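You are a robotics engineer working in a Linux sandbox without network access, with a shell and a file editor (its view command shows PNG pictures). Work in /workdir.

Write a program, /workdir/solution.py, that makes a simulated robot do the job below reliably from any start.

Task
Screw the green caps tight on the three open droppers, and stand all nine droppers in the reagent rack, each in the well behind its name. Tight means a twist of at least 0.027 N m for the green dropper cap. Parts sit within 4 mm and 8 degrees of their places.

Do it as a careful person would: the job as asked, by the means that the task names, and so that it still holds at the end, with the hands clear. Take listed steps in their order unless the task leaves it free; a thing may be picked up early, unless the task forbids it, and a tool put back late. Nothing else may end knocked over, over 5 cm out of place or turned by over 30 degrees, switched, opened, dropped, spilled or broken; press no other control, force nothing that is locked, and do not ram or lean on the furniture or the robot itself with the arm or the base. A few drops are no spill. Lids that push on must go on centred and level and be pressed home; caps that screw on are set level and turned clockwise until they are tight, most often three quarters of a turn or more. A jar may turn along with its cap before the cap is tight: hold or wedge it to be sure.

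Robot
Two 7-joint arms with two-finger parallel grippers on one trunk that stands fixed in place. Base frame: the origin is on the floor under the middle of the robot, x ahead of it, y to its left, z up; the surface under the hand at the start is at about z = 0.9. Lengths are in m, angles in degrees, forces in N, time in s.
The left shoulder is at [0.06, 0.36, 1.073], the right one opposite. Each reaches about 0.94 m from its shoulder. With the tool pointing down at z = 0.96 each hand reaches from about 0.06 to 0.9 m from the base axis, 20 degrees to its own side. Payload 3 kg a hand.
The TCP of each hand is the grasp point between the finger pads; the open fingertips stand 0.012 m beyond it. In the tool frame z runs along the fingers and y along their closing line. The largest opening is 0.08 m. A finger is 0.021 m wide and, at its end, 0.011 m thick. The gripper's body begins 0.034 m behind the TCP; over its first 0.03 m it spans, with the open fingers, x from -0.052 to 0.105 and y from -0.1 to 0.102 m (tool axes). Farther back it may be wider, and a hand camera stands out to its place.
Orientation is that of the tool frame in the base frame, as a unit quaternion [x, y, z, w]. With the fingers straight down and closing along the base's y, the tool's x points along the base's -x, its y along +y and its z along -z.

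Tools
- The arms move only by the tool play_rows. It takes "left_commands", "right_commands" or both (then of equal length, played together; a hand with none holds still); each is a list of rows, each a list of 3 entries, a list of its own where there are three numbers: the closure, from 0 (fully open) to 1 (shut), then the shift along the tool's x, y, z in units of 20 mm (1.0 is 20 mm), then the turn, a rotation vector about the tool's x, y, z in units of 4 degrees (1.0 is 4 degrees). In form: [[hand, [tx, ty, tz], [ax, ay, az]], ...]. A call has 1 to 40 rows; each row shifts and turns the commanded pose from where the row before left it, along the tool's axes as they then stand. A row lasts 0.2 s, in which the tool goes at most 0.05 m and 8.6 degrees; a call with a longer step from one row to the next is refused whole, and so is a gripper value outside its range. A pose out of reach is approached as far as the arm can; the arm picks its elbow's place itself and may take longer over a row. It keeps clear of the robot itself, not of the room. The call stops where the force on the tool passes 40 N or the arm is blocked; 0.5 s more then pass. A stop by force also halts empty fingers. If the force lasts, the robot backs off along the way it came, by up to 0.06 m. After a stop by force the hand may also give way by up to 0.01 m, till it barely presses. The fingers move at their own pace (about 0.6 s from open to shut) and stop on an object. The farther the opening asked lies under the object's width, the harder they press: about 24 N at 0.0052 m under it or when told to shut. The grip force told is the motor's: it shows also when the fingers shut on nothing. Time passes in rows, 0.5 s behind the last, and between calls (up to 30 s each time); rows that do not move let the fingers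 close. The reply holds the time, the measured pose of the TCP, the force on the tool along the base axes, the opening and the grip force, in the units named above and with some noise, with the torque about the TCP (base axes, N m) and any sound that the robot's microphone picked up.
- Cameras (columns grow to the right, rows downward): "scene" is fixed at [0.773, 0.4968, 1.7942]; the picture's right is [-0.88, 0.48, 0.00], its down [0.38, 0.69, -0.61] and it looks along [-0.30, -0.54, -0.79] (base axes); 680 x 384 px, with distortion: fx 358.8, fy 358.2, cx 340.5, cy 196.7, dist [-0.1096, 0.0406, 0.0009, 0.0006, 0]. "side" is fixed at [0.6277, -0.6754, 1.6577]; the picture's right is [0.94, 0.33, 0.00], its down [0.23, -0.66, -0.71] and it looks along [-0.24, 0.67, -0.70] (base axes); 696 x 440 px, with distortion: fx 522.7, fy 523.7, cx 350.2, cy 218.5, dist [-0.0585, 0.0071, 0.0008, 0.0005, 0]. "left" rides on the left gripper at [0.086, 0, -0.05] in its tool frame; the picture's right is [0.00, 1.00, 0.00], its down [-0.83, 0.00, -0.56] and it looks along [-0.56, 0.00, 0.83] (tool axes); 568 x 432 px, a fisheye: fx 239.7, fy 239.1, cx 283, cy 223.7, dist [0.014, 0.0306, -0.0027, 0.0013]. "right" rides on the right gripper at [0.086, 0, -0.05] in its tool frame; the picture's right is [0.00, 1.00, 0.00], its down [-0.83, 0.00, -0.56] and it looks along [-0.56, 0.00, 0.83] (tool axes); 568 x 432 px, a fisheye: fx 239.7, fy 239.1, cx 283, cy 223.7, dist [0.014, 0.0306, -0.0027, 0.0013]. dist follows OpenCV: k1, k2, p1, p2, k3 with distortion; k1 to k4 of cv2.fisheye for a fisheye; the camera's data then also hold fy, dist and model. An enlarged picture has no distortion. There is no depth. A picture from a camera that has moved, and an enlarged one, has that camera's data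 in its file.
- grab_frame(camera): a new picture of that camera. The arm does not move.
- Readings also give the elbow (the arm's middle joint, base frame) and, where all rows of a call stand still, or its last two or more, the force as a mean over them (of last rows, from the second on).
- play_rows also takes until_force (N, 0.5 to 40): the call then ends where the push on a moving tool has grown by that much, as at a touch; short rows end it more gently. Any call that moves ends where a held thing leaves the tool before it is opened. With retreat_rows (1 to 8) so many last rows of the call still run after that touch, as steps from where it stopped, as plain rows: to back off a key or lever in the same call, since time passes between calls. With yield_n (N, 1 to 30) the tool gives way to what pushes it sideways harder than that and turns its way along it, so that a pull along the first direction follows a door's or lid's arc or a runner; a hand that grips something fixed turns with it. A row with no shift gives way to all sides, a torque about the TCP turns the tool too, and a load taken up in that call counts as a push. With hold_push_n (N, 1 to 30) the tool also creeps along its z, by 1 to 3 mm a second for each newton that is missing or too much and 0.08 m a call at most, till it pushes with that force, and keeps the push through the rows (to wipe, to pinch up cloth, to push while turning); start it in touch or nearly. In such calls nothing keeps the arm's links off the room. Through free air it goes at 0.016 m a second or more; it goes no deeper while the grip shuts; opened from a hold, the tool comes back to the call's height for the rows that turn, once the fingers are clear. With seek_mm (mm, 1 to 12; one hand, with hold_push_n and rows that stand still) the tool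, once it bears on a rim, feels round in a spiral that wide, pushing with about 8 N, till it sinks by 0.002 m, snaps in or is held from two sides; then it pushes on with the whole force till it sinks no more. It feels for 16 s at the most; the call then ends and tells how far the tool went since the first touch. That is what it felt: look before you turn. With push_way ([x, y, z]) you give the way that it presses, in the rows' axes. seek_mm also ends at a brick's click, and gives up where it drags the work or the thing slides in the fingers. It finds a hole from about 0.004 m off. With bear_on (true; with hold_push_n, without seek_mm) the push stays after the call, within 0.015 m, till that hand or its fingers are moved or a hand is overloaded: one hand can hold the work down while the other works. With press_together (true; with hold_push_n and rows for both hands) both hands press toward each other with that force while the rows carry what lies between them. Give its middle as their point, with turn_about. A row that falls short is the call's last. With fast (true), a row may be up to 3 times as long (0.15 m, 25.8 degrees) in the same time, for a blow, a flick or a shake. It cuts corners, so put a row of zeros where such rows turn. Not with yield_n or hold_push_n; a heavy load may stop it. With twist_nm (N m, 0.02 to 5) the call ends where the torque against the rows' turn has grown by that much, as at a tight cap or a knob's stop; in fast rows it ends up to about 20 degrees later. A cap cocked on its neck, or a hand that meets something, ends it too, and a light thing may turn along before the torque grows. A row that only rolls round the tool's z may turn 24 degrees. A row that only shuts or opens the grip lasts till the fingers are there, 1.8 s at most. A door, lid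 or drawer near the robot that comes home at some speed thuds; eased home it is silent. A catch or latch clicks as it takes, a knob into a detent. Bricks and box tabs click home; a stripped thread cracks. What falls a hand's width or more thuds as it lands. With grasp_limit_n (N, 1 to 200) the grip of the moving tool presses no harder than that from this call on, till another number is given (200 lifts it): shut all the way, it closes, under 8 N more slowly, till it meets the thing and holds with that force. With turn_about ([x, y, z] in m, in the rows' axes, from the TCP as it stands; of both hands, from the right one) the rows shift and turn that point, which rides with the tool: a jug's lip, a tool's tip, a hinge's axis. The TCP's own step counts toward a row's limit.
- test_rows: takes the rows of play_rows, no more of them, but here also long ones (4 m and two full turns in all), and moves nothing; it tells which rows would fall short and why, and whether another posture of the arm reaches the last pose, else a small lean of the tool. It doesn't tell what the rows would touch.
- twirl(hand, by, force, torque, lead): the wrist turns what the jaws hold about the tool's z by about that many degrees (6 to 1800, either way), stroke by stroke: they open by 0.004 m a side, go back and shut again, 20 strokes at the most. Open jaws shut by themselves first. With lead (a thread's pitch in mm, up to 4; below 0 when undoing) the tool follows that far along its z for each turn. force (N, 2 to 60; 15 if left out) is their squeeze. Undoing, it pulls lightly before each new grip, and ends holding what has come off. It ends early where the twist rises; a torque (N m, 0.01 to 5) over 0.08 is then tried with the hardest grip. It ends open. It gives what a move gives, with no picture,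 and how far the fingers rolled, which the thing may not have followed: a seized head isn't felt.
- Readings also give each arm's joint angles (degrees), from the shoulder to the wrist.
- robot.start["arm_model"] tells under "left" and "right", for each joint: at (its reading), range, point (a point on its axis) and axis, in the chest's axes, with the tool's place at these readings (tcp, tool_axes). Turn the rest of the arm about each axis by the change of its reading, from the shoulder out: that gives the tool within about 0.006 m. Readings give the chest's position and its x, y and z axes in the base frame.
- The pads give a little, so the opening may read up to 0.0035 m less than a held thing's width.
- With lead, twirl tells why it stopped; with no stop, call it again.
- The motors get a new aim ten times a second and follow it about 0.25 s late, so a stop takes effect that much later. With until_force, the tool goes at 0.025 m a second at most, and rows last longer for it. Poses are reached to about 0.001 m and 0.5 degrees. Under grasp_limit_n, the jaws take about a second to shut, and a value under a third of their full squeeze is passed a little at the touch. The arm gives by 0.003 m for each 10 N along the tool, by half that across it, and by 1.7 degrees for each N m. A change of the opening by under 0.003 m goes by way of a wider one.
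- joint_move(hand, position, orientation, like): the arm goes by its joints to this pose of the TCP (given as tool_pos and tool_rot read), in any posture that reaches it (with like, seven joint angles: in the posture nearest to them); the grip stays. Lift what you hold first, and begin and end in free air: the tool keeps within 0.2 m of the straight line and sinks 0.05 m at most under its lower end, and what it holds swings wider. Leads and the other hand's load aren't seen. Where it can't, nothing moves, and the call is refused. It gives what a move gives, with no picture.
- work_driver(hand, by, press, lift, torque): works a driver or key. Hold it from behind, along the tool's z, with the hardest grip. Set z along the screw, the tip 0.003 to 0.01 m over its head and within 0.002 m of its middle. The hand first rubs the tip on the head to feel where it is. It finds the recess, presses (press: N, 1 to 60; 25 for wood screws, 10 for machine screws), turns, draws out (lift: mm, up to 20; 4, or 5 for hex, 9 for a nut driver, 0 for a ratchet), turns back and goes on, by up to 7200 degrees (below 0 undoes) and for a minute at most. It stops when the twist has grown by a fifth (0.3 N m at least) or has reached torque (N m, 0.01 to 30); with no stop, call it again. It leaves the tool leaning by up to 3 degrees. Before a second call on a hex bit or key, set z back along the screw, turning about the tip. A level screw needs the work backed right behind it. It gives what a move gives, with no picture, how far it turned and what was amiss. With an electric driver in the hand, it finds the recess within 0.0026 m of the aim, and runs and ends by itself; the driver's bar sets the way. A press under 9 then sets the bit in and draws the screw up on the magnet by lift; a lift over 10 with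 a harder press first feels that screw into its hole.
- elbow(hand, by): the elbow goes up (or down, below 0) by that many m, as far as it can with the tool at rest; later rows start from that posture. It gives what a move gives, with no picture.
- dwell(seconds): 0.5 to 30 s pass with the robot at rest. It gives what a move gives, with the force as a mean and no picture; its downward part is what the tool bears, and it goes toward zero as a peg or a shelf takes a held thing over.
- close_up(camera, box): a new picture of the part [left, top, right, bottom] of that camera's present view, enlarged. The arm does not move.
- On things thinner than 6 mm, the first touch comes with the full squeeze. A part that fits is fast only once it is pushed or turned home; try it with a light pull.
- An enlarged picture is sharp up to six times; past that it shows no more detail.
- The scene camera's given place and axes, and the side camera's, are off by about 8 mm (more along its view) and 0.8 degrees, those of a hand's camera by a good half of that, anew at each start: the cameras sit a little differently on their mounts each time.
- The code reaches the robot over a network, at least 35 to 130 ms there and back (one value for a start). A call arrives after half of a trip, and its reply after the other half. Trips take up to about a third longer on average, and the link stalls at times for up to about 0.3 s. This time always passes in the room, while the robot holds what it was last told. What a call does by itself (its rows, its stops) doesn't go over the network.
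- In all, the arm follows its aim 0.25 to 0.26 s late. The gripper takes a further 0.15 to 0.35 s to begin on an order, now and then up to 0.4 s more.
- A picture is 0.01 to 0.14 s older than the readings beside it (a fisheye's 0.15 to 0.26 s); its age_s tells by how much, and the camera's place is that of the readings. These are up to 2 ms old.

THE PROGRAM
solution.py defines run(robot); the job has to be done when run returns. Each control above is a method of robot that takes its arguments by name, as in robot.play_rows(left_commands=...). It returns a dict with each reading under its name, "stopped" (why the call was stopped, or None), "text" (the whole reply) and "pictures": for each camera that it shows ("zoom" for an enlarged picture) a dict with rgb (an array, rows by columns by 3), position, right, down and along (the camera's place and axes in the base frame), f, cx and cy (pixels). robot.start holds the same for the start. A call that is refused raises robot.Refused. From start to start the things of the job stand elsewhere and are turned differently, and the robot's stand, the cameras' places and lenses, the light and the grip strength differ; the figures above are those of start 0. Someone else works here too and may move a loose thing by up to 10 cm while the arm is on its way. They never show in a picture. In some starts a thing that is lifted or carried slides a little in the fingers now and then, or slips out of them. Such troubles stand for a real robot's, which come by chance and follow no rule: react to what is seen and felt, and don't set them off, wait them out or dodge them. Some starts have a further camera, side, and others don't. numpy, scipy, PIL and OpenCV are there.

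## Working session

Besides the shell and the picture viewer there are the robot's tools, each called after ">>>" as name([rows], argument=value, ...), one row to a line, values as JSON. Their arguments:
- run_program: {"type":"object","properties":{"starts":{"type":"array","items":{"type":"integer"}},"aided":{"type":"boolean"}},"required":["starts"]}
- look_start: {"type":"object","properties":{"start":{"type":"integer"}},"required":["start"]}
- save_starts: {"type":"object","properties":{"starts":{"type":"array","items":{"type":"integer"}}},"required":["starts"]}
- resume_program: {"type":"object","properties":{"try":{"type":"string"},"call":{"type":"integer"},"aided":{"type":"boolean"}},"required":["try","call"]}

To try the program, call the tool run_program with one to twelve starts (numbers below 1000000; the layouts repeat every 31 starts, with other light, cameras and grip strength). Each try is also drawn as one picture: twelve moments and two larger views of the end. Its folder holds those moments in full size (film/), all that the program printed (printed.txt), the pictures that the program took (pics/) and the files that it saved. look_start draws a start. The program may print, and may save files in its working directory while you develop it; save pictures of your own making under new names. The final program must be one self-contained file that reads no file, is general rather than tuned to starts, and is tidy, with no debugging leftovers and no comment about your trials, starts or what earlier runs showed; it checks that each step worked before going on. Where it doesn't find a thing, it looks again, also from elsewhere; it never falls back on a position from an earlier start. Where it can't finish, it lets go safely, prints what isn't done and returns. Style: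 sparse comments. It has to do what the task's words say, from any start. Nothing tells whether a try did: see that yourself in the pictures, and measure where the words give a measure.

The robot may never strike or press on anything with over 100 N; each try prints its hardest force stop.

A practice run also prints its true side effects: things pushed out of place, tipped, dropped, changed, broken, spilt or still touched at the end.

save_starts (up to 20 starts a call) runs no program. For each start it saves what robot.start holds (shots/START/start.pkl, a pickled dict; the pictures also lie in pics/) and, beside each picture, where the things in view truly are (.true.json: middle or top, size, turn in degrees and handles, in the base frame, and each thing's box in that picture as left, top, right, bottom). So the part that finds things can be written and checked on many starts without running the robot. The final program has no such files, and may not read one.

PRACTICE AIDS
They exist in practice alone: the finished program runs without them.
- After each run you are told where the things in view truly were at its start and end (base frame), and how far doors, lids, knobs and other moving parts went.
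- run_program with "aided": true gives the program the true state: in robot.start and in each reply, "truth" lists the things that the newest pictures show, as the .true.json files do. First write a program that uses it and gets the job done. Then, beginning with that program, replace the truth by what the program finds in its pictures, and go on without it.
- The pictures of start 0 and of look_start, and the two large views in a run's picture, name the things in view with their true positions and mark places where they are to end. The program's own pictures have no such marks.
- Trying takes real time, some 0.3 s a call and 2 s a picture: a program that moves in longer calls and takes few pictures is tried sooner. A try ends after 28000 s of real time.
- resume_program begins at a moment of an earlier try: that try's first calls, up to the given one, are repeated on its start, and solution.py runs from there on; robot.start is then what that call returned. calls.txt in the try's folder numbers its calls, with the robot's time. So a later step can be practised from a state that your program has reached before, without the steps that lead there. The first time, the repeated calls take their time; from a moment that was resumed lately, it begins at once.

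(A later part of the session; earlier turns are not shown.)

>>> run_program(starts=[144,150,125,126,127,128,129,130,131,132,133,134])

```text
start 144: the program ran to its end; ended at 1062 s after 558 calls; force stops 0; side effects: none; picture: runs/032_start144/film.png
truly, at the start (base frame, m): thiosulfate dropper middle [0.643, 0.309, 0.941], turned -97.0 degrees; alkalinity dye dropper middle [0.652, 0.23, 0.941], turned -70.0 degrees; acid titrant dropper middle [0.64, 0.15, 0.941], turned -85.0 degrees; dpd buffer dropper middle [0.589, 0.003, 0.94], turned -94.0 degrees; dpd dye dropper middle [0.656, -0.161, 0.94], turned 59.0 degrees; phenol red dropper middle [0.509, -0.066, 0.94], turned -152.0 degrees; calcium buffer dropper middle [0.757, 0.057, 0.94], turned -80.0 degrees; calcium dye dropper middle [0.647, 0.0, 0.94], turned -95.0 degrees; edta titrant dropper middle [0.712, -0.04, 0.94], turned -111.0 degrees; green dropper cap middle [0.804, 0.159, 0.913], turned 93.0 degrees; green dropper cap middle [0.705, 0.072, 0.913], turned -77.0 degrees; green dropper cap middle [0.766, -0.002, 0.913], turned 68.0 degrees; yellow dropper cap middle [0.656, -0.161, 0.971], turned 59.0 degrees; red dropper cap middle [0.509, -0.066, 0.971], turned -152.0 degrees; photometer vial middle [0.54, -0.22, 0.936], turned -90.0 degrees; photometer vial middle [0.53, -0.29, 0.936], turned -90.0 degrees
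truly, at the end (base frame, m): thiosulfate dropper middle [0.411, -0.096, 0.947], turned -55.0 degrees; alkalinity dye dropper middle [0.409, -0.153, 0.947], turned -100.0 degrees; acid titrant dropper middle [0.409, -0.211, 0.947], turned -72.0 degrees; dpd buffer dropper middle [0.409, -0.267, 0.947], turned -124.0 degrees; dpd dye dropper middle [0.409, -0.324, 0.947], turned 67.0 degrees; phenol red dropper middle [0.347, -0.125, 0.947], turned -174.0 degrees; calcium buffer dropper middle [0.347, -0.181, 0.947], turned -80.0 degrees; calcium dye dropper middle [0.348, -0.238, 0.947], turned -117.0 degrees; edta titrant dropper middle [0.348, -0.296, 0.947], turned -81.0 degrees; green dropper cap middle [0.409, -0.211, 0.979], turned -179.0 degrees; green dropper cap middle [0.411, -0.096, 0.979], turned 77.0 degrees; green dropper cap middle [0.409, -0.153, 0.979], turned 147.0 degrees; yellow dropper cap middle [0.409, -0.324, 0.978], turned 67.0 degrees; sample cup middle [0.53, 0.65, 0.939], turned -90.0 degrees; spare paper towel middle [0.34, -0.68, 0.9]; blue dropper cap middle [0.348, -0.296, 0.978], turned -81.0 degrees
truly, parts that move: power button slides from 0 (shut) to 3 (open) mm: -0 at the start, -0 to -0 on the way, -0 at the end; zero button slides from 0 (shut) to 3 (open) mm: -0 at the start, -0 to -0 on the way, -0 at the end; photometer lid turns from 0 (shut) to 88 (open) degrees: 0 at the start, 0 to 0 on the way, 0 at the end; read button slides from 0 (shut) to 3 (open) mm: -0 at the start, -0 to -0 on the way, -0 at the end
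The three green caps are tight, and all nine droppers stand in their wells.

start 150: the program ran to its end; ended at 1078 s after 594 calls; force stops 0; side effects: none; picture: runs/032_start150/film.png
truly, at the start (base frame, m): thiosulfate dropper middle [0.651, 0.25, 0.941], turned -45.0 degrees; alkalinity dye dropper middle [0.662, 0.195, 0.941], turned 174.0 degrees; acid titrant dropper middle [0.64, 0.1, 0.941], turned -85.0 degrees; dpd buffer dropper middle [0.517, -0.158, 0.94], turned 23.0 degrees; dpd dye dropper middle [0.611, -0.16, 0.94], turned -117.0 degrees; phenol red dropper middle [0.66, -0.015, 0.94], turned -85.0 degrees; calcium buffer dropper middle [0.768, -0.022, 0.94], turned -119.0 degrees; calcium dye dropper middle [0.792, -0.24, 0.94], turned 100.0 degrees; edta titrant dropper middle [0.773, -0.134, 0.94], turned -105.0 degrees; green dropper cap middle [0.627, 0.353, 0.913], turned -56.0 degrees; green dropper cap middle [0.818, 0.08, 0.913], turned -20.0 degrees; green dropper cap middle [0.848, 0.022, 0.913], turned -117.0 degrees; yellow dropper cap middle [0.611, -0.16, 0.971], turned -117.0 degrees; yellow dropper cap middle [0.517, -0.158, 0.971], turned 23.0 degrees; blue dropper cap middle [0.773, -0.134, 0.971], turned -105.0 degrees; blue dropper cap middle [0.792, -0.24, 0.971], turned 100.0 degrees
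truly, at the end (base frame, m): thiosulfate dropper middle [0.409, -0.146, 0.947], turned -40.0 degrees; alkalinity dye dropper middle [0.409, -0.203, 0.947], turned -77.0 degrees; acid titrant dropper middle [0.409, -0.26, 0.947], turned -115.0 degrees; dpd buffer dropper middle [0.41, -0.316, 0.947], turned 23.0 degrees; dpd dye dropper middle [0.409, -0.375, 0.947], turned -125.0 degrees; phenol red dropper middle [0.347, -0.175, 0.947], turned -77.0 degrees; calcium buffer dropper middle [0.348, -0.232, 0.947], turned -82.0 degrees; calcium dye dropper middle [0.347, -0.289, 0.947], turned 3.0 degrees; edta titrant dropper middle [0.347, -0.346, 0.947], turned -98.0 degrees; green dropper cap middle [0.409, -0.26, 0.979], turned 48.0 degrees; green dropper cap middle [0.409, -0.146, 0.979], turned 96.0 degrees; green dropper cap middle [0.409, -0.203, 0.979], turned 95.0 degrees; yellow dropper cap middle [0.409, -0.375, 0.978], turned -125.0 degrees; blue dropper cap middle [0.347, -0.346, 0.978], turned -98.0 degrees; sample cup middle [0.53, 0.6, 0.939], turned -90.0 degrees; yellow dropper cap middle [0.41, -0.316, 0.978], turned 23.0 degrees
truly, parts that move: zero button slides from 0 (shut) to 3 (open) mm: -0 at the start, -0 to -0 on the way, -0 at the end; power button slides from 0 (shut) to 3 (open) mm: -0 at the start, -0 to -0 on the way, -0 at the end; photometer lid turns from 0 (shut) to 88 (open) degrees: 0 at the start, 0 to 0 on the way, 0 at the end
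Looking again: the left hand does not reach its place.
The three green caps are tight, and all nine droppers stand in their wells.

start 125: the program ran to its end; ended at 881 s after 484 calls; force stops 0; side effects: none; picture: runs/032_start125/film.png
truly, at the start (base frame, m): thiosulfate dropper middle [0.737, 0.179, 0.94], turned -64.0 degrees; alkalinity dye dropper middle [0.729, 0.087, 0.94], turned -94.0 degrees; acid titrant dropper middle [0.613, 0.007, 0.94], turned -112.0 degrees; dpd buffer dropper middle [0.534, -0.166, 0.94], turned -88.0 degrees; dpd dye dropper middle [0.587, -0.214, 0.94], turned -96.0 degrees; phenol red dropper middle [0.584, -0.06, 0.94], turned -9.0 degrees; calcium buffer dropper middle [0.663, -0.048, 0.94], turned -80.0 degrees; calcium dye dropper middle [0.727, -0.051, 0.94], turned 71.0 degrees; edta titrant dropper middle [0.706, -0.171, 0.94], turned -78.0 degrees; green dropper cap middle [0.728, 0.276, 0.913], turned -109.0 degrees; green dropper cap middle [0.832, 0.129, 0.913], turned -103.0 degrees; green dropper cap middle [0.676, 0.0, 0.913], turned 80.0 degrees; yellow dropper cap middle [0.587, -0.214, 0.971], turned -96.0 degrees; yellow dropper cap middle [0.534, -0.166, 0.971], turned -88.0 degrees; blue dropper cap middle [0.706, -0.171, 0.971], turned -78.0 degrees; red dropper cap middle [0.584, -0.06, 0.971], turned -9.0 degrees
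truly, at the end (base frame, m): thiosulfate dropper middle [0.41, -0.147, 0.947], turned -86.0 degrees; alkalinity dye dropper middle [0.411, -0.203, 0.947], turned -47.0 degrees; acid titrant dropper middle [0.409, -0.26, 0.947], turned -133.0 degrees; dpd buffer dropper middle [0.409, -0.316, 0.947], turned -58.0 degrees; dpd dye dropper middle [0.41, -0.373, 0.947], turned -51.0 degrees; phenol red dropper middle [0.348, -0.175, 0.947], turned -26.0 degrees; calcium buffer dropper middle [0.348, -0.232, 0.947], turned -155.0 degrees; calcium dye dropper middle [0.348, -0.289, 0.947], turned -19.0 degrees; edta titrant dropper middle [0.347, -0.345, 0.947], turned -93.0 degrees; green dropper cap middle [0.409, -0.26, 0.979], turned -62.0 degrees; green dropper cap middle [0.411, -0.203, 0.979], turned -47.0 degrees; green dropper cap middle [0.41, -0.147, 0.979], turned 62.0 degrees; yellow dropper cap middle [0.41, -0.373, 0.978], turned -51.0 degrees; blue dropper cap middle [0.347, -0.345, 0.978], turned -93.0 degrees; sample cup middle [0.53, 0.6, 0.939], turned -90.0 degrees; yellow dropper cap middle [0.409, -0.316, 0.978], turned -58.0 degrees
truly, parts that move: zero button slides from 0 (shut) to 3 (open) mm: -0 at the start, -0 to -0 on the way, -0 at the end; power button slides from 0 (shut) to 3 (open) mm: -0 at the start, -0 to -0 on the way, -0 at the end; photometer lid turns from 0 (shut) to 88 (open) degrees: 0 at the start, 0 to 0 on the way, 0 at the end; read button slides from 0 (shut) to 3 (open) mm: -0 at the start, -0 to -0 on the way, -0 at the end
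The three green caps are tight, and all nine droppers stand in their wells.

start 126: the program ran to its end; ended at 974 s after 541 calls; force stops 0; side effects: none; picture: runs/032_start126/film.png
truly, at the start (base frame, m): thiosulfate dropper middle [0.758, 0.178, 0.94], turned -70.0 degrees; alkalinity dye dropper middle [0.652, 0.18, 0.941], turned -70.0 degrees; acid titrant dropper middle [0.637, 0.098, 0.941], turned -88.0 degrees; dpd buffer dropper middle [0.653, -0.207, 0.94], turned 157.0 degrees; dpd dye dropper middle [0.602, -0.27, 0.94], turned -47.0 degrees; phenol red dropper middle [0.571, -0.12, 0.94], turned -47.0 degrees; calcium buffer dropper middle [0.772, 0.0, 0.94], turned -64.0 degrees; calcium dye dropper middle [0.701, -0.062, 0.94], turned -86.0 degrees; edta titrant dropper middle [0.712, -0.207, 0.94], turned -120.0 degrees; green dropper cap middle [0.641, 0.354, 0.913], turned 173.0 degrees; green dropper cap middle [0.816, 0.127, 0.913], turned -71.0 degrees; green dropper cap middle [0.761, 0.057, 0.913], turned -101.0 degrees; yellow dropper cap middle [0.602, -0.27, 0.971], turned -47.0 degrees; yellow dropper cap middle [0.653, -0.207, 0.971], turned 157.0 degrees; blue dropper cap middle [0.712, -0.207, 0.971], turned -120.0 degrees; photometer lid middle [0.751, -0.36, 0.991], turned to 0.0 degrees (shut 0.0, open 88.0)
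truly, at the end (base frame, m): thiosulfate dropper middle [0.409, -0.145, 0.947], turned -47.0 degrees; alkalinity dye dropper middle [0.41, -0.202, 0.947], turned -91.0 degrees; acid titrant dropper middle [0.409, -0.26, 0.947], turned -118.0 degrees; dpd buffer dropper middle [0.409, -0.318, 0.947], turned 68.0 degrees; dpd dye dropper middle [0.409, -0.374, 0.947], turned -54.0 degrees; phenol red dropper middle [0.348, -0.175, 0.947], turned -139.0 degrees; calcium buffer dropper middle [0.348, -0.232, 0.947], turned 10.0 degrees; calcium dye dropper middle [0.347, -0.289, 0.947], turned -86.0 degrees; edta titrant dropper middle [0.348, -0.346, 0.947], turned -135.0 degrees; green dropper cap middle [0.409, -0.26, 0.979], turned 179.0 degrees; green dropper cap middle [0.409, -0.145, 0.979], turned 18.0 degrees; green dropper cap middle [0.41, -0.202, 0.979], turned -58.0 degrees; yellow dropper cap middle [0.409, -0.374, 0.978], turned -54.0 degrees; blue dropper cap middle [0.348, -0.346, 0.978], turned -135.0 degrees; sample cup middle [0.53, 0.6, 0.939], turned -90.0 degrees; yellow dropper cap middle [0.409, -0.318, 0.978], turned 68.0 degrees
truly, parts that move: photometer lid turns from 0 (shut) to 88 (open) degrees: 0 at the start, 0 to 0 on the way, 0 at the end; zero button slides from 0 (shut) to 3 (open) mm: -0 at the start, -0 to -0 on the way, -0 at the end; power button slides from 0 (shut) to 3 (open) mm: -0 at the start, -0 to -0 on the way, -0 at the end; top left test bench drawer slides from 0 (shut) to 655 (open) mm: 0 at the start, 0 to 0 on the way, 0 at the end; read button slides from 0 (shut) to 3 (open) mm: -0 at the start, -0 to -0 on the way, -0 at the end
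The three green caps are tight, and all nine droppers stand in their wells.

start 127: the program ran to its end; ended at 976 s after 514 calls; force stops 0; side effects: none; picture: runs/032_start127/film.png
truly, at the start (base frame, m): thiosulfate dropper middle [0.64, 0.26, 0.941], turned -102.0 degrees; alkalinity dye dropper middle [0.667, 0.185, 0.941], turned -103.0 degrees; acid titrant dropper middle [0.64, 0.1, 0.941], turned -85.0 degrees; dpd buffer dropper middle [0.553, -0.215, 0.94], turned -94.0 degrees; dpd dye dropper middle [0.613, -0.074, 0.94], turned -74.0 degrees; phenol red dropper middle [0.64, 0.016, 0.94], turned -51.0 degrees; calcium buffer dropper middle [0.676, -0.09, 0.94], turned -106.0 degrees; calcium dye dropper middle [0.694, -0.156, 0.94], turned -76.0 degrees; edta titrant dropper middle [0.756, -0.208, 0.94], turned -82.0 degrees; green dropper cap middle [0.772, 0.228, 0.913], turned 77.0 degrees; green dropper cap middle [0.758, 0.148, 0.913], turned -94.0 degrees; green dropper cap middle [0.765, 0.003, 0.913], turned -64.0 degrees; yellow dropper cap middle [0.553, -0.215, 0.971], turned -94.0 degrees; photometer lid middle [0.751, -0.36, 0.991], turned to 0.0 degrees (shut 0.0, open 88.0); zero button middle [0.68, -0.402, 0.966], slid to -0.0 (shut 0.0, open 0.003); red dropper cap middle [0.64, 0.016, 0.971], turned -51.0 degrees
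truly, at the end (base frame, m): thiosulfate dropper middle [0.409, -0.146, 0.947], turned -148.0 degrees; alkalinity dye dropper middle [0.409, -0.202, 0.947], turned 149.0 degrees; acid titrant dropper middle [0.409, -0.261, 0.947], turned -93.0 degrees; dpd buffer dropper middle [0.41, -0.317, 0.947], turned -79.0 degrees; dpd dye dropper middle [0.41, -0.374, 0.947], turned -134.0 degrees; phenol red dropper middle [0.348, -0.174, 0.947], turned -51.0 degrees; calcium buffer dropper middle [0.347, -0.232, 0.947], turned -46.0 degrees; calcium dye dropper middle [0.348, -0.288, 0.947], turned -159.0 degrees; edta titrant dropper middle [0.347, -0.345, 0.947], turned -44.0 degrees; green dropper cap middle [0.409, -0.146, 0.979], turned 100.0 degrees; green dropper cap middle [0.409, -0.261, 0.979], turned -96.0 degrees; green dropper cap middle [0.409, -0.202, 0.979], turned 91.0 degrees; yellow dropper cap middle [0.41, -0.374, 0.978], turned -134.0 degrees; blue dropper cap middle [0.347, -0.345, 0.978], turned -44.0 degrees; sample cup middle [0.53, 0.6, 0.939], turned -90.0 degrees; yellow dropper cap middle [0.41, -0.317, 0.978], turned -79.0 degrees
truly, parts that move: photometer lid turns from 0 (shut) to 88 (open) degrees: 0 at the start, 0 to 0 on the way, 0 at the end; zero button slides from 0 (shut) to 3 (open) mm: -0 at the start, -0 to -0 on the way, -0 at the end; power button slides from 0 (shut) to 3 (open) mm: -0 at the start, -0 to -0 on the way, -0 at the end; read button slides from 0 (shut) to 3 (open) mm: -0 at the start, -0 to -0 on the way, -0 at the end
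The three green caps are tight, and all nine droppers stand in their wells.

start 128: the program ran to its end; ended at 957 s after 534 calls; force stops 0; side effects: none; picture: runs/032_start128/film.png
truly, at the start (base frame, m): thiosulfate dropper middle [0.64, 0.26, 0.941], turned -102.0 degrees; alkalinity dye dropper middle [0.652, 0.18, 0.941], turned -70.0 degrees; acid titrant dropper middle [0.737, 0.023, 0.94], turned -114.0 degrees; dpd buffer dropper middle [0.523, -0.149, 0.94], turned -47.0 degrees; dpd dye dropper middle [0.591, -0.155, 0.94], turned -92.0 degrees; phenol red dropper middle [0.603, -0.042, 0.94], turned -173.0 degrees; calcium buffer dropper middle [0.664, -0.049, 0.94], turned -95.0 degrees; calcium dye dropper middle [0.762, -0.072, 0.94], turned -75.0 degrees; edta titrant dropper middle [0.69, -0.251, 0.94], turned 96.0 degrees; green dropper cap middle [0.789, 0.178, 0.913], turned -73.0 degrees; green dropper cap middle [0.727, 0.128, 0.913], turned -100.0 degrees; green dropper cap middle [0.82, 0.027, 0.913], turned -64.0 degrees; yellow dropper cap middle [0.591, -0.155, 0.971], turned -92.0 degrees; yellow dropper cap middle [0.523, -0.149, 0.971], turned -47.0 degrees; blue dropper cap middle [0.69, -0.251, 0.971], turned 96.0 degrees; spa sample bottle cap middle [0.75, 0.46, 1.023], turned -84.0 degrees
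truly, at the end (base frame, m): thiosulfate dropper middle [0.41, -0.146, 0.947], turned -73.0 degrees; alkalinity dye dropper middle [0.409, -0.203, 0.947], turned -94.0 degrees; acid titrant dropper middle [0.409, -0.26, 0.947], turned -138.0 degrees; dpd buffer dropper middle [0.41, -0.317, 0.947], turned -129.0 degrees; dpd dye dropper middle [0.409, -0.373, 0.947], turned -115.0 degrees; phenol red dropper middle [0.347, -0.175, 0.947], turned -158.0 degrees; calcium buffer dropper middle [0.347, -0.232, 0.947], turned -43.0 degrees; calcium dye dropper middle [0.349, -0.289, 0.947], turned -53.0 degrees; edta titrant dropper middle [0.348, -0.345, 0.947], turned -9.0 degrees; green dropper cap middle [0.409, -0.203, 0.979], turned -86.0 degrees; green dropper cap middle [0.41, -0.146, 0.979], turned 41.0 degrees; green dropper cap middle [0.409, -0.26, 0.979], turned 6.0 degrees; yellow dropper cap middle [0.409, -0.373, 0.978], turned -115.0 degrees; blue dropper cap middle [0.348, -0.345, 0.978], turned -9.0 degrees; sample cup middle [0.53, 0.6, 0.939], turned -90.0 degrees; yellow dropper cap middle [0.41, -0.317, 0.978], turned -129.0 degrees
truly, parts that move: zero button slides from 0 (shut) to 3 (open) mm: -0 at the start, -0 to -0 on the way, -0 at the end; photometer lid turns from 0 (shut) to 88 (open) degrees: 0 at the start, 0 to 0 on the way, 0 at the end; power button slides from 0 (shut) to 3 (open) mm: -0 at the start, -0 to -0 on the way, -0 at the end; read button slides from 0 (shut) to 3 (open) mm: -0 at the start, -0 to -0 on the way, -0 at the end
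The three green caps are tight, and all nine droppers stand in their wells.

start 129: the program ran to its end; ended at 943 s after 497 calls; force stops 0; side effects: none; picture: runs/032_start129/film.png
truly, at the start (base frame, m): thiosulfate dropper middle [0.525, 0.346, 0.94], turned -80.0 degrees; alkalinity dye dropper middle [0.668, 0.177, 0.941], turned 2.0 degrees; acid titrant dropper middle [0.641, 0.099, 0.941], turned -83.0 degrees; dpd buffer dropper middle [0.664, -0.067, 0.94], turned 3.0 degrees; dpd dye dropper middle [0.569, -0.221, 0.94], turned -125.0 degrees; phenol red dropper middle [0.659, 0.0, 0.94], turned -114.0 degrees; calcium buffer dropper middle [0.779, -0.043, 0.94], turned -73.0 degrees; calcium dye dropper middle [0.633, -0.202, 0.94], turned -120.0 degrees; edta titrant dropper middle [0.649, -0.256, 0.94], turned -169.0 degrees; green dropper cap middle [0.828, 0.191, 0.913], turned 144.0 degrees; green dropper cap middle [0.78, 0.13, 0.913], turned -91.0 degrees; green dropper cap middle [0.761, 0.018, 0.913], turned -59.0 degrees; yellow dropper cap middle [0.569, -0.221, 0.971], turned -125.0 degrees; blue dropper cap middle [0.633, -0.202, 0.971], turned -120.0 degrees; chlorine comparator middle [0.528, -0.046, 0.947], turned -96.0 degrees; yellow dropper cap middle [0.664, -0.067, 0.971], turned 3.0 degrees
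truly, at the end (base frame, m): thiosulfate dropper middle [0.409, -0.145, 0.947], turned -142.0 degrees; alkalinity dye dropper middle [0.41, -0.203, 0.947], turned -44.0 degrees; acid titrant dropper middle [0.41, -0.26, 0.947], turned -99.0 degrees; dpd buffer dropper middle [0.41, -0.316, 0.947], turned 101.0 degrees; dpd dye dropper middle [0.41, -0.374, 0.947], turned -140.0 degrees; phenol red dropper middle [0.348, -0.175, 0.947], turned -91.0 degrees; calcium buffer dropper middle [0.348, -0.231, 0.947], turned 1.0 degrees; calcium dye dropper middle [0.347, -0.288, 0.947], turned -90.0 degrees; edta titrant dropper middle [0.348, -0.345, 0.947], turned -161.0 degrees; green dropper cap middle [0.41, -0.26, 0.979], turned 142.0 degrees; green dropper cap middle [0.409, -0.145, 0.979], turned -17.0 degrees; green dropper cap middle [0.41, -0.203, 0.979], turned 6.0 degrees; yellow dropper cap middle [0.41, -0.374, 0.978], turned -140.0 degrees; blue dropper cap middle [0.348, -0.345, 0.978], turned -161.0 degrees; sample cup middle [0.53, 0.6, 0.939], turned -90.0 degrees; yellow dropper cap middle [0.41, -0.316, 0.978], turned 101.0 degrees
truly, parts that move: zero button slides from 0 (shut) to 3 (open) mm: -0 at the start, -0 to -0 on the way, -0 at the end; photometer lid turns from 0 (shut) to 88 (open) degrees: 0 at the start, 0 to 0 on the way, 0 at the end; power button slides from 0 (shut) to 3 (open) mm: -0 at the start, -0 to -0 on the way, -0 at the end; read button slides from 0 (shut) to 3 (open) mm: -0 at the start, -0 to -0 on the way, -0 at the end
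The three green caps are tight, and all nine droppers stand in their wells.

start 130: the program ran to its end; ended at 897 s after 487 calls; force stops 0; side effects: none; picture: runs/032_start130/film.png
truly, at the start (base frame, m): thiosulfate dropper middle [0.64, 0.26, 0.941], turned -102.0 degrees; alkalinity dye dropper middle [0.636, 0.198, 0.941], turned 35.0 degrees; acid titrant dropper middle [0.653, 0.117, 0.941], turned 10.0 degrees; dpd buffer dropper middle [0.622, -0.048, 0.94], turned 131.0 degrees; dpd dye dropper middle [0.683, -0.17, 0.94], turned -73.0 degrees; phenol red dropper middle [0.641, 0.008, 0.94], turned -91.0 degrees; calcium buffer dropper middle [0.624, -0.14, 0.94], turned -120.0 degrees; calcium dye dropper middle [0.737, -0.223, 0.94], turned -116.0 degrees; edta titrant dropper middle [0.711, -0.067, 0.94], turned -59.0 degrees; green dropper cap middle [0.82, 0.143, 0.913], turned -62.0 degrees; green dropper cap middle [0.759, 0.215, 0.913], turned -59.0 degrees; green dropper cap middle [0.816, 0.036, 0.913], turned -103.0 degrees; photometer vial middle [0.54, -0.27, 0.936], turned -90.0 degrees; photometer vial middle [0.53, -0.34, 0.936], turned -90.0 degrees; zero button middle [0.68, -0.402, 0.966], slid to -0.0 (shut 0.0, open 0.003); blue dropper cap middle [0.624, -0.14, 0.971], turned -120.0 degrees
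truly, at the end (base frame, m): thiosulfate dropper middle [0.411, -0.147, 0.947], turned -95.0 degrees; alkalinity dye dropper middle [0.41, -0.203, 0.947], turned 27.0 degrees; acid titrant dropper middle [0.409, -0.26, 0.947], turned -86.0 degrees; dpd buffer dropper middle [0.41, -0.316, 0.947], turned -34.0 degrees; dpd dye dropper middle [0.411, -0.374, 0.947], turned -148.0 degrees; phenol red dropper middle [0.348, -0.176, 0.947], turned -54.0 degrees; calcium buffer dropper middle [0.347, -0.232, 0.947], turned -82.0 degrees; calcium dye dropper middle [0.347, -0.29, 0.947], turned -101.0 degrees; edta titrant dropper middle [0.347, -0.345, 0.947], turned -89.0 degrees; green dropper cap middle [0.411, -0.147, 0.979], turned -40.0 degrees; green dropper cap middle [0.41, -0.203, 0.979], turned -42.0 degrees; green dropper cap middle [0.409, -0.26, 0.979], turned -82.0 degrees; yellow dropper cap middle [0.411, -0.374, 0.978], turned -148.0 degrees; blue dropper cap middle [0.347, -0.345, 0.978], turned -89.0 degrees; sample cup middle [0.53, 0.6, 0.939], turned -90.0 degrees; yellow dropper cap middle [0.41, -0.316, 0.978], turned -34.0 degrees
truly, parts that move: zero button slides from 0 (shut) to 3 (open) mm: -0 at the start, -0 to -0 on the way, -0 at the end; power button slides from 0 (shut) to 3 (open) mm: -0 at the start, -0 to -0 on the way, -0 at the end; photometer lid turns from 0 (shut) to 88 (open) degrees: 0 at the start, 0 to 0 on the way, 0 at the end; read button slides from 0 (shut) to 3 (open) mm: -0 at the start, -0 to -0 on the way, -0 at the end
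The three green caps are tight, and all nine droppers stand in their wells.

start 131: the program ran to its end; ended at 975 s after 520 calls; force stops 0; side effects: none; picture: runs/032_start131/film.png
truly, at the start (base frame, m): thiosulfate dropper middle [0.64, 0.26, 0.941], turned -102.0 degrees; alkalinity dye dropper middle [0.647, 0.176, 0.941], turned -90.0 degrees; acid titrant dropper middle [0.649, 0.086, 0.941], turned 34.0 degrees; dpd buffer dropper middle [0.628, -0.015, 0.94], turned -92.0 degrees; dpd dye dropper middle [0.591, -0.227, 0.94], turned 98.0 degrees; phenol red dropper middle [0.586, -0.13, 0.94], turned -39.0 degrees; calcium buffer dropper middle [0.683, -0.017, 0.94], turned -92.0 degrees; calcium dye dropper middle [0.655, -0.119, 0.94], turned -63.0 degrees; edta titrant dropper middle [0.677, -0.232, 0.94], turned 40.0 degrees; green dropper cap middle [0.813, 0.189, 0.913], turned -94.0 degrees; green dropper cap middle [0.737, 0.037, 0.913], turned -84.0 degrees; green dropper cap middle [0.763, 0.108, 0.913], turned -77.0 degrees; yellow dropper cap middle [0.591, -0.227, 0.971], turned 98.0 degrees; blue dropper cap middle [0.677, -0.232, 0.971], turned 40.0 degrees; photometer lid middle [0.751, -0.36, 0.991], turned to 0.0 degrees (shut 0.0, open 88.0); red dropper cap middle [0.586, -0.13, 0.971], turned -39.0 degrees
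truly, at the end (base frame, m): thiosulfate dropper middle [0.409, -0.144, 0.947], turned -151.0 degrees; alkalinity dye dropper middle [0.409, -0.201, 0.947], turned -46.0 degrees; acid titrant dropper middle [0.409, -0.259, 0.947], turned -84.0 degrees; dpd buffer dropper middle [0.408, -0.316, 0.947], turned -77.0 degrees; dpd dye dropper middle [0.41, -0.373, 0.947], turned -97.0 degrees; phenol red dropper middle [0.347, -0.173, 0.947], turned -28.0 degrees; calcium buffer dropper middle [0.347, -0.232, 0.947], turned 58.0 degrees; calcium dye dropper middle [0.347, -0.288, 0.947], turned -93.0 degrees; edta titrant dropper middle [0.347, -0.345, 0.947], turned -148.0 degrees; green dropper cap middle [0.409, -0.259, 0.979], turned -104.0 degrees; green dropper cap middle [0.409, -0.201, 0.979], turned 168.0 degrees; green dropper cap middle [0.409, -0.144, 0.979], turned 23.0 degrees; yellow dropper cap middle [0.41, -0.373, 0.978], turned -97.0 degrees; blue dropper cap middle [0.347, -0.345, 0.978], turned -148.0 degrees; sample cup middle [0.53, 0.6, 0.939], turned -90.0 degrees; yellow dropper cap middle [0.408, -0.316, 0.978], turned -77.0 degrees
truly, parts that move: photometer lid turns from 0 (shut) to 88 (open) degrees: 0 at the start, 0 to 0 on the way, 0 at the end; zero button slides from 0 (shut) to 3 (open) mm: -0 at the start, -0 to -0 on the way, -0 at the end; power button slides from 0 (shut) to 3 (open) mm: -0 at the start, -0 to -0 on the way, -0 at the end; read button slides from 0 (shut) to 3 (open) mm: -0 at the start, -0 to -0 on the way, -0 at the end
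The three green caps are tight, and all nine droppers stand in their wells.

start 132: the program ran to its end; ended at 918 s after 485 calls; force stops 0; side effects: none; picture: runs/032_start132/film.png
truly, at the start (base frame, m): thiosulfate dropper middle [0.64, 0.16, 0.941], turned -102.0 degrees; alkalinity dye dropper middle [0.654, 0.074, 0.941], turned 40.0 degrees; acid titrant dropper middle [0.648, 0.018, 0.941], turned 79.0 degrees; dpd buffer dropper middle [0.609, -0.127, 0.94], turned -114.0 degrees; dpd dye dropper middle [0.56, -0.283, 0.94], turned -106.0 degrees; phenol red dropper middle [0.569, -0.218, 0.94], turned -151.0 degrees; calcium buffer dropper middle [0.674, -0.117, 0.94], turned -122.0 degrees; calcium dye dropper middle [0.655, -0.235, 0.94], turned -104.0 degrees; edta titrant dropper middle [0.688, -0.332, 0.94], turned -126.0 degrees; green dropper cap middle [0.742, 0.198, 0.913], turned 147.0 degrees; green dropper cap middle [0.752, -0.062, 0.913], turned -101.0 degrees; green dropper cap middle [0.784, -0.11, 0.913], turned -123.0 degrees; yellow dropper cap middle [0.56, -0.283, 0.971], turned -106.0 degrees; red dropper cap middle [0.569, -0.218, 0.971], turned -151.0 degrees; blue dropper cap middle [0.655, -0.235, 0.971], turned -104.0 degrees; chlorine comparator middle [0.528, -0.146, 0.947], turned -96.0 degrees
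truly, at the end (base frame, m): thiosulfate dropper middle [0.409, -0.246, 0.947], turned -149.0 degrees; alkalinity dye dropper middle [0.409, -0.303, 0.947], turned -96.0 degrees; acid titrant dropper middle [0.409, -0.36, 0.947], turned -50.0 degrees; dpd buffer dropper middle [0.409, -0.417, 0.947], turned -77.0 degrees; dpd dye dropper middle [0.41, -0.475, 0.947], turned -60.0 degrees; phenol red dropper middle [0.347, -0.275, 0.947], turned -136.0 degrees; calcium buffer dropper middle [0.347, -0.331, 0.947], turned -39.0 degrees; calcium dye dropper middle [0.348, -0.388, 0.947], turned -90.0 degrees; edta titrant dropper middle [0.348, -0.447, 0.947], turned -157.0 degrees; green dropper cap middle [0.409, -0.36, 0.979], turned 54.0 degrees; green dropper cap middle [0.409, -0.246, 0.979], turned -44.0 degrees; green dropper cap middle [0.409, -0.303, 0.979], turned 9.0 degrees; yellow dropper cap middle [0.41, -0.475, 0.978], turned -60.0 degrees; blue dropper cap middle [0.348, -0.447, 0.978], turned -157.0 degrees; yellow dropper cap middle [0.409, -0.417, 0.978], turned -77.0 degrees; blue dropper cap middle [0.348, -0.388, 0.978], turned -90.0 degrees
truly, parts that move: photometer lid turns from 0 (shut) to 88 (open) degrees: 0 at the start, 0 to 0 on the way, 0 at the end; zero button slides from 0 (shut) to 3 (open) mm: -0 at the start, -0 to -0 on the way, -0 at the end; power button slides from 0 (shut) to 3 (open) mm: -0 at the start, -0 to -0 on the way, -0 at the end
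The three green caps are tight, and all nine droppers stand in their wells.

start 133: the program ran to its end; ended at 1225 s after 623 calls; force stops 0; side effects: none; picture: runs/032_start133/film.png
truly, at the start (base frame, m): thiosulfate dropper middle [0.708, 0.145, 0.941], turned 30.0 degrees; alkalinity dye dropper middle [0.782, 0.082, 0.94], turned 96.0 degrees; acid titrant dropper middle [0.682, -0.084, 0.94], turned -98.0 degrees; dpd buffer dropper middle [0.747, -0.22, 0.94], turned -12.0 degrees; dpd dye dropper middle [0.755, -0.366, 0.94], turned -95.0 degrees; phenol red dropper middle [0.631, -0.184, 0.94], turned -90.0 degrees; calcium buffer dropper middle [0.785, -0.108, 0.94], turned -52.0 degrees; calcium dye dropper middle [0.676, -0.143, 0.94], turned -64.0 degrees; edta titrant dropper middle [0.846, -0.327, 0.94], turned 180.0 degrees; green dropper cap middle [0.792, 0.132, 0.913], turned -63.0 degrees; green dropper cap middle [0.877, 0.025, 0.913], turned -92.0 degrees; green dropper cap middle [0.793, 0.004, 0.913], turned -113.0 degrees; photometer vial middle [0.59, -0.37, 0.936], turned -90.0 degrees; pH comparator middle [0.622, 0.344, 0.947], turned -82.0 degrees; photometer vial middle [0.58, -0.44, 0.936], turned -90.0 degrees; paper towel middle [0.645, 0.08, 0.9]
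truly, at the end (base frame, m): thiosulfate dropper middle [0.459, -0.247, 0.947], turned -82.0 degrees; alkalinity dye dropper middle [0.459, -0.304, 0.947], turned -49.0 degrees; acid titrant dropper middle [0.46, -0.36, 0.947], turned 155.0 degrees; dpd buffer dropper middle [0.459, -0.418, 0.947], turned -131.0 degrees; dpd dye dropper middle [0.46, -0.474, 0.947], turned -72.0 degrees; phenol red dropper middle [0.397, -0.275, 0.947], turned -34.0 degrees; calcium buffer dropper middle [0.397, -0.331, 0.947], turned -45.0 degrees; calcium dye dropper middle [0.398, -0.389, 0.947], turned -86.0 degrees; edta titrant dropper middle [0.397, -0.445, 0.947], turned 7.0 degrees; green dropper cap middle [0.459, -0.247, 0.979], turned 150.0 degrees; green dropper cap middle [0.459, -0.304, 0.979], turned -6.0 degrees; green dropper cap middle [0.46, -0.36, 0.979], turned -105.0 degrees; blue dropper cap middle [0.397, -0.445, 0.978], turned 7.0 degrees; yellow dropper cap middle [0.46, -0.474, 0.978], turned -72.0 degrees; yellow dropper cap middle [0.459, -0.418, 0.978], turned -131.0 degrees; blue dropper cap middle [0.398, -0.389, 0.978], turned -86.0 degrees
truly, parts that move: zero button slides from 0 (shut) to 3 (open) mm: -0 at the start, -0 to -0 on the way, -0 at the end; photometer lid turns from 0 (shut) to 88 (open) degrees: 0 at the start, 0 to 0 on the way, 0 at the end
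Looking again: a move was stopped: stopped in row 1 (left hand): the held thing left the tool; the commanded pose is now the measured one.
Looking again: a move was stopped: stopped in row 8 (right hand): the held thing left the tool; the commanded pose is now the measured one.
The three green caps are tight, and all nine droppers stand in their wells.

start 134: the program ran to its end; ended at 1393 s after 678 calls; force stops 0; side effects: none; picture: runs/032_start134/film.png
truly, at the start (base frame, m): thiosulfate dropper middle [0.64, 0.36, 0.941], turned -102.0 degrees; alkalinity dye dropper middle [0.667, 0.28, 0.941], turned 74.0 degrees; acid titrant dropper middle [0.641, 0.109, 0.94], turned -65.0 degrees; dpd buffer dropper middle [0.557, -0.114, 0.94], turned -71.0 degrees; dpd dye dropper middle [0.628, -0.003, 0.94], turned -120.0 degrees; phenol red dropper middle [0.701, 0.053, 0.94], turned -87.0 degrees; calcium buffer dropper middle [0.759, 0.111, 0.94], turned -152.0 degrees; calcium dye dropper middle [0.626, -0.102, 0.94], turned -66.0 degrees; edta titrant dropper middle [0.739, -0.097, 0.94], turned -30.0 degrees; green dropper cap middle [0.801, 0.28, 0.913], turned 77.0 degrees; green dropper cap middle [0.796, 0.237, 0.913], turned -106.0 degrees; green dropper cap middle [0.81, 0.109, 0.913], turned -79.0 degrees; photometer lid middle [0.751, -0.26, 0.991], turned to 0.0 degrees (shut 0.0, open 88.0); blue dropper cap middle [0.626, -0.102, 0.971], turned -66.0 degrees; zero button middle [0.68, -0.302, 0.966], slid to -0.0 (shut 0.0, open 0.003); yellow dropper cap middle [0.557, -0.114, 0.971], turned -71.0 degrees
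truly, at the end (base frame, m): thiosulfate dropper middle [0.411, -0.046, 0.947], turned -177.0 degrees; alkalinity dye dropper middle [0.41, -0.104, 0.947], turned -92.0 degrees; acid titrant dropper middle [0.41, -0.161, 0.947], turned -61.0 degrees; dpd buffer dropper middle [0.41, -0.218, 0.947], turned -93.0 degrees; dpd dye dropper middle [0.409, -0.274, 0.947], turned -90.0 degrees; phenol red dropper middle [0.348, -0.074, 0.947], turned -116.0 degrees; calcium buffer dropper middle [0.348, -0.132, 0.947], turned -145.0 degrees; calcium dye dropper middle [0.347, -0.189, 0.947], turned 2.0 degrees; edta titrant dropper middle [0.349, -0.246, 0.947], turned 0.0 degrees; green dropper cap middle [0.41, -0.161, 0.979], turned -112.0 degrees; green dropper cap middle [0.411, -0.046, 0.979], turned -56.0 degrees; green dropper cap middle [0.41, -0.104, 0.979], turned 143.0 degrees; spare paper towel middle [0.34, -0.63, 0.9]; pH comparator middle [0.572, 0.544, 0.947], turned -82.0 degrees; sample cup middle [0.53, 0.7, 0.939], turned -90.0 degrees; yellow dropper cap middle [0.409, -0.274, 0.978], turned -90.0 degrees
truly, parts that move: photometer lid turns from 0 (shut) to 88 (open) degrees: 0 at the start, 0 to 0 on the way, 0 at the end; zero button slides from 0 (shut) to 3 (open) mm: -0 at the start, -0 to -0 on the way, -0 at the end; read button slides from 0 (shut) to 3 (open) mm: -0 at the start, -0 to -0 on the way, -0 at the end; power button slides from 0 (shut) to 3 (open) mm: -0 at the start, -0 to -0 on the way, -0 at the end
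Looking again: a move was stopped: stopped in row 7 (left hand): the held thing left the tool; the commanded pose is now the measured one.
The three green caps are tight, and all nine droppers stand in their wells.
```

View /workdir/runs/032_start133/film.png

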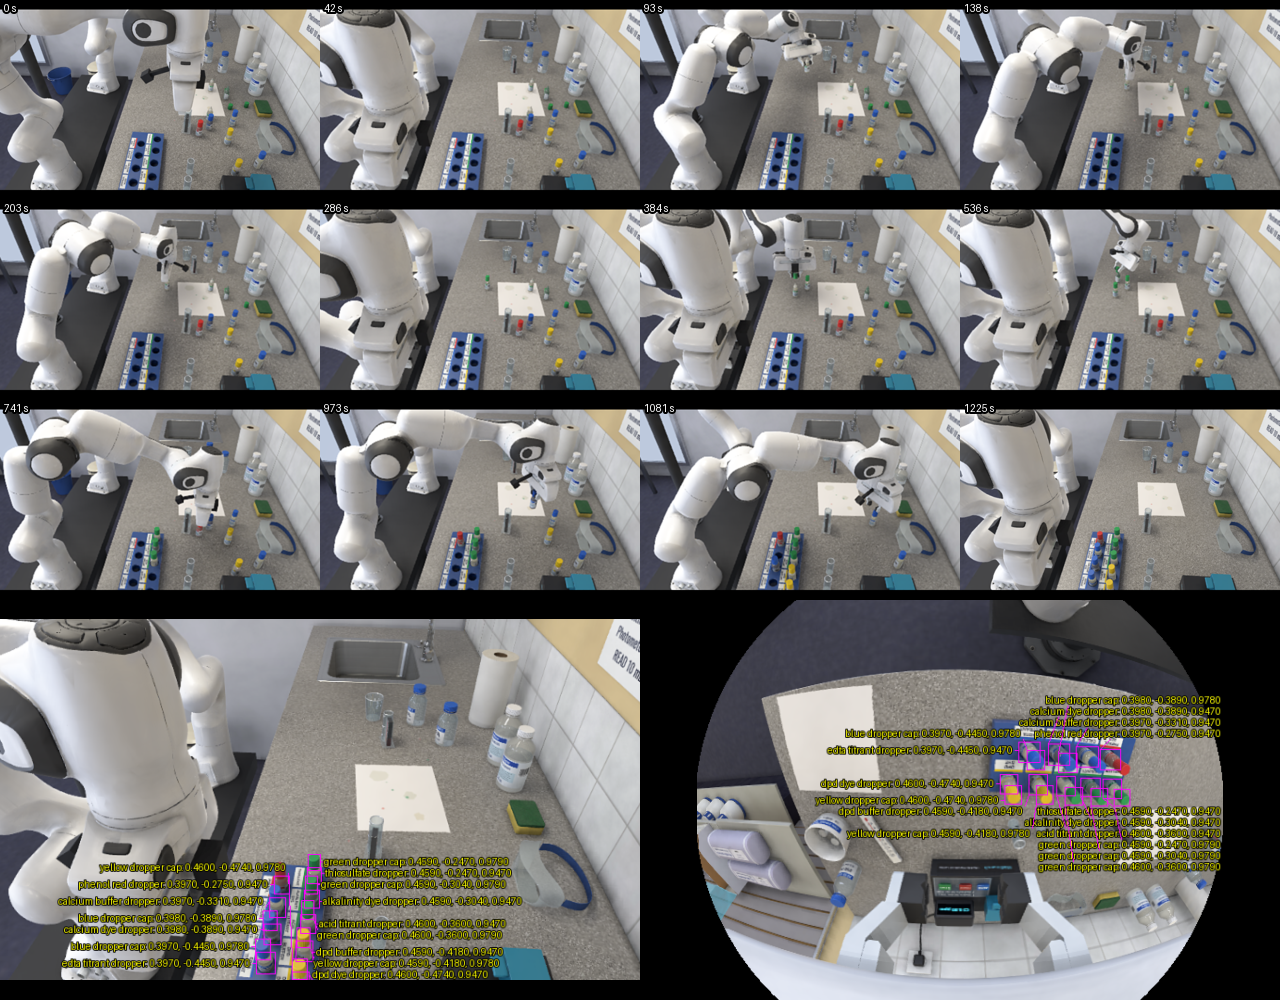

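```bash
cd /workdir && cmp solution.py tmp/clean_032.py && ls runs/032_start133 && grep -n -i "twist\|left the tool\|thud\|crack" runs/032_start133/calls.txt | cut -c1-260 | head -40; sed -n 1,6p runs/032_start133/calls.txt | cut -c1-260
```

```text
calls.txt
film
film.png
pics
printed.txt
solution.py
1 2.2 s play_rows
2 2.4 s grab_frame
3 2.5 s grab_frame
4 5.1 s play_rows
5 5.2 s grab_frame
6 5.3 s grab_frame
```

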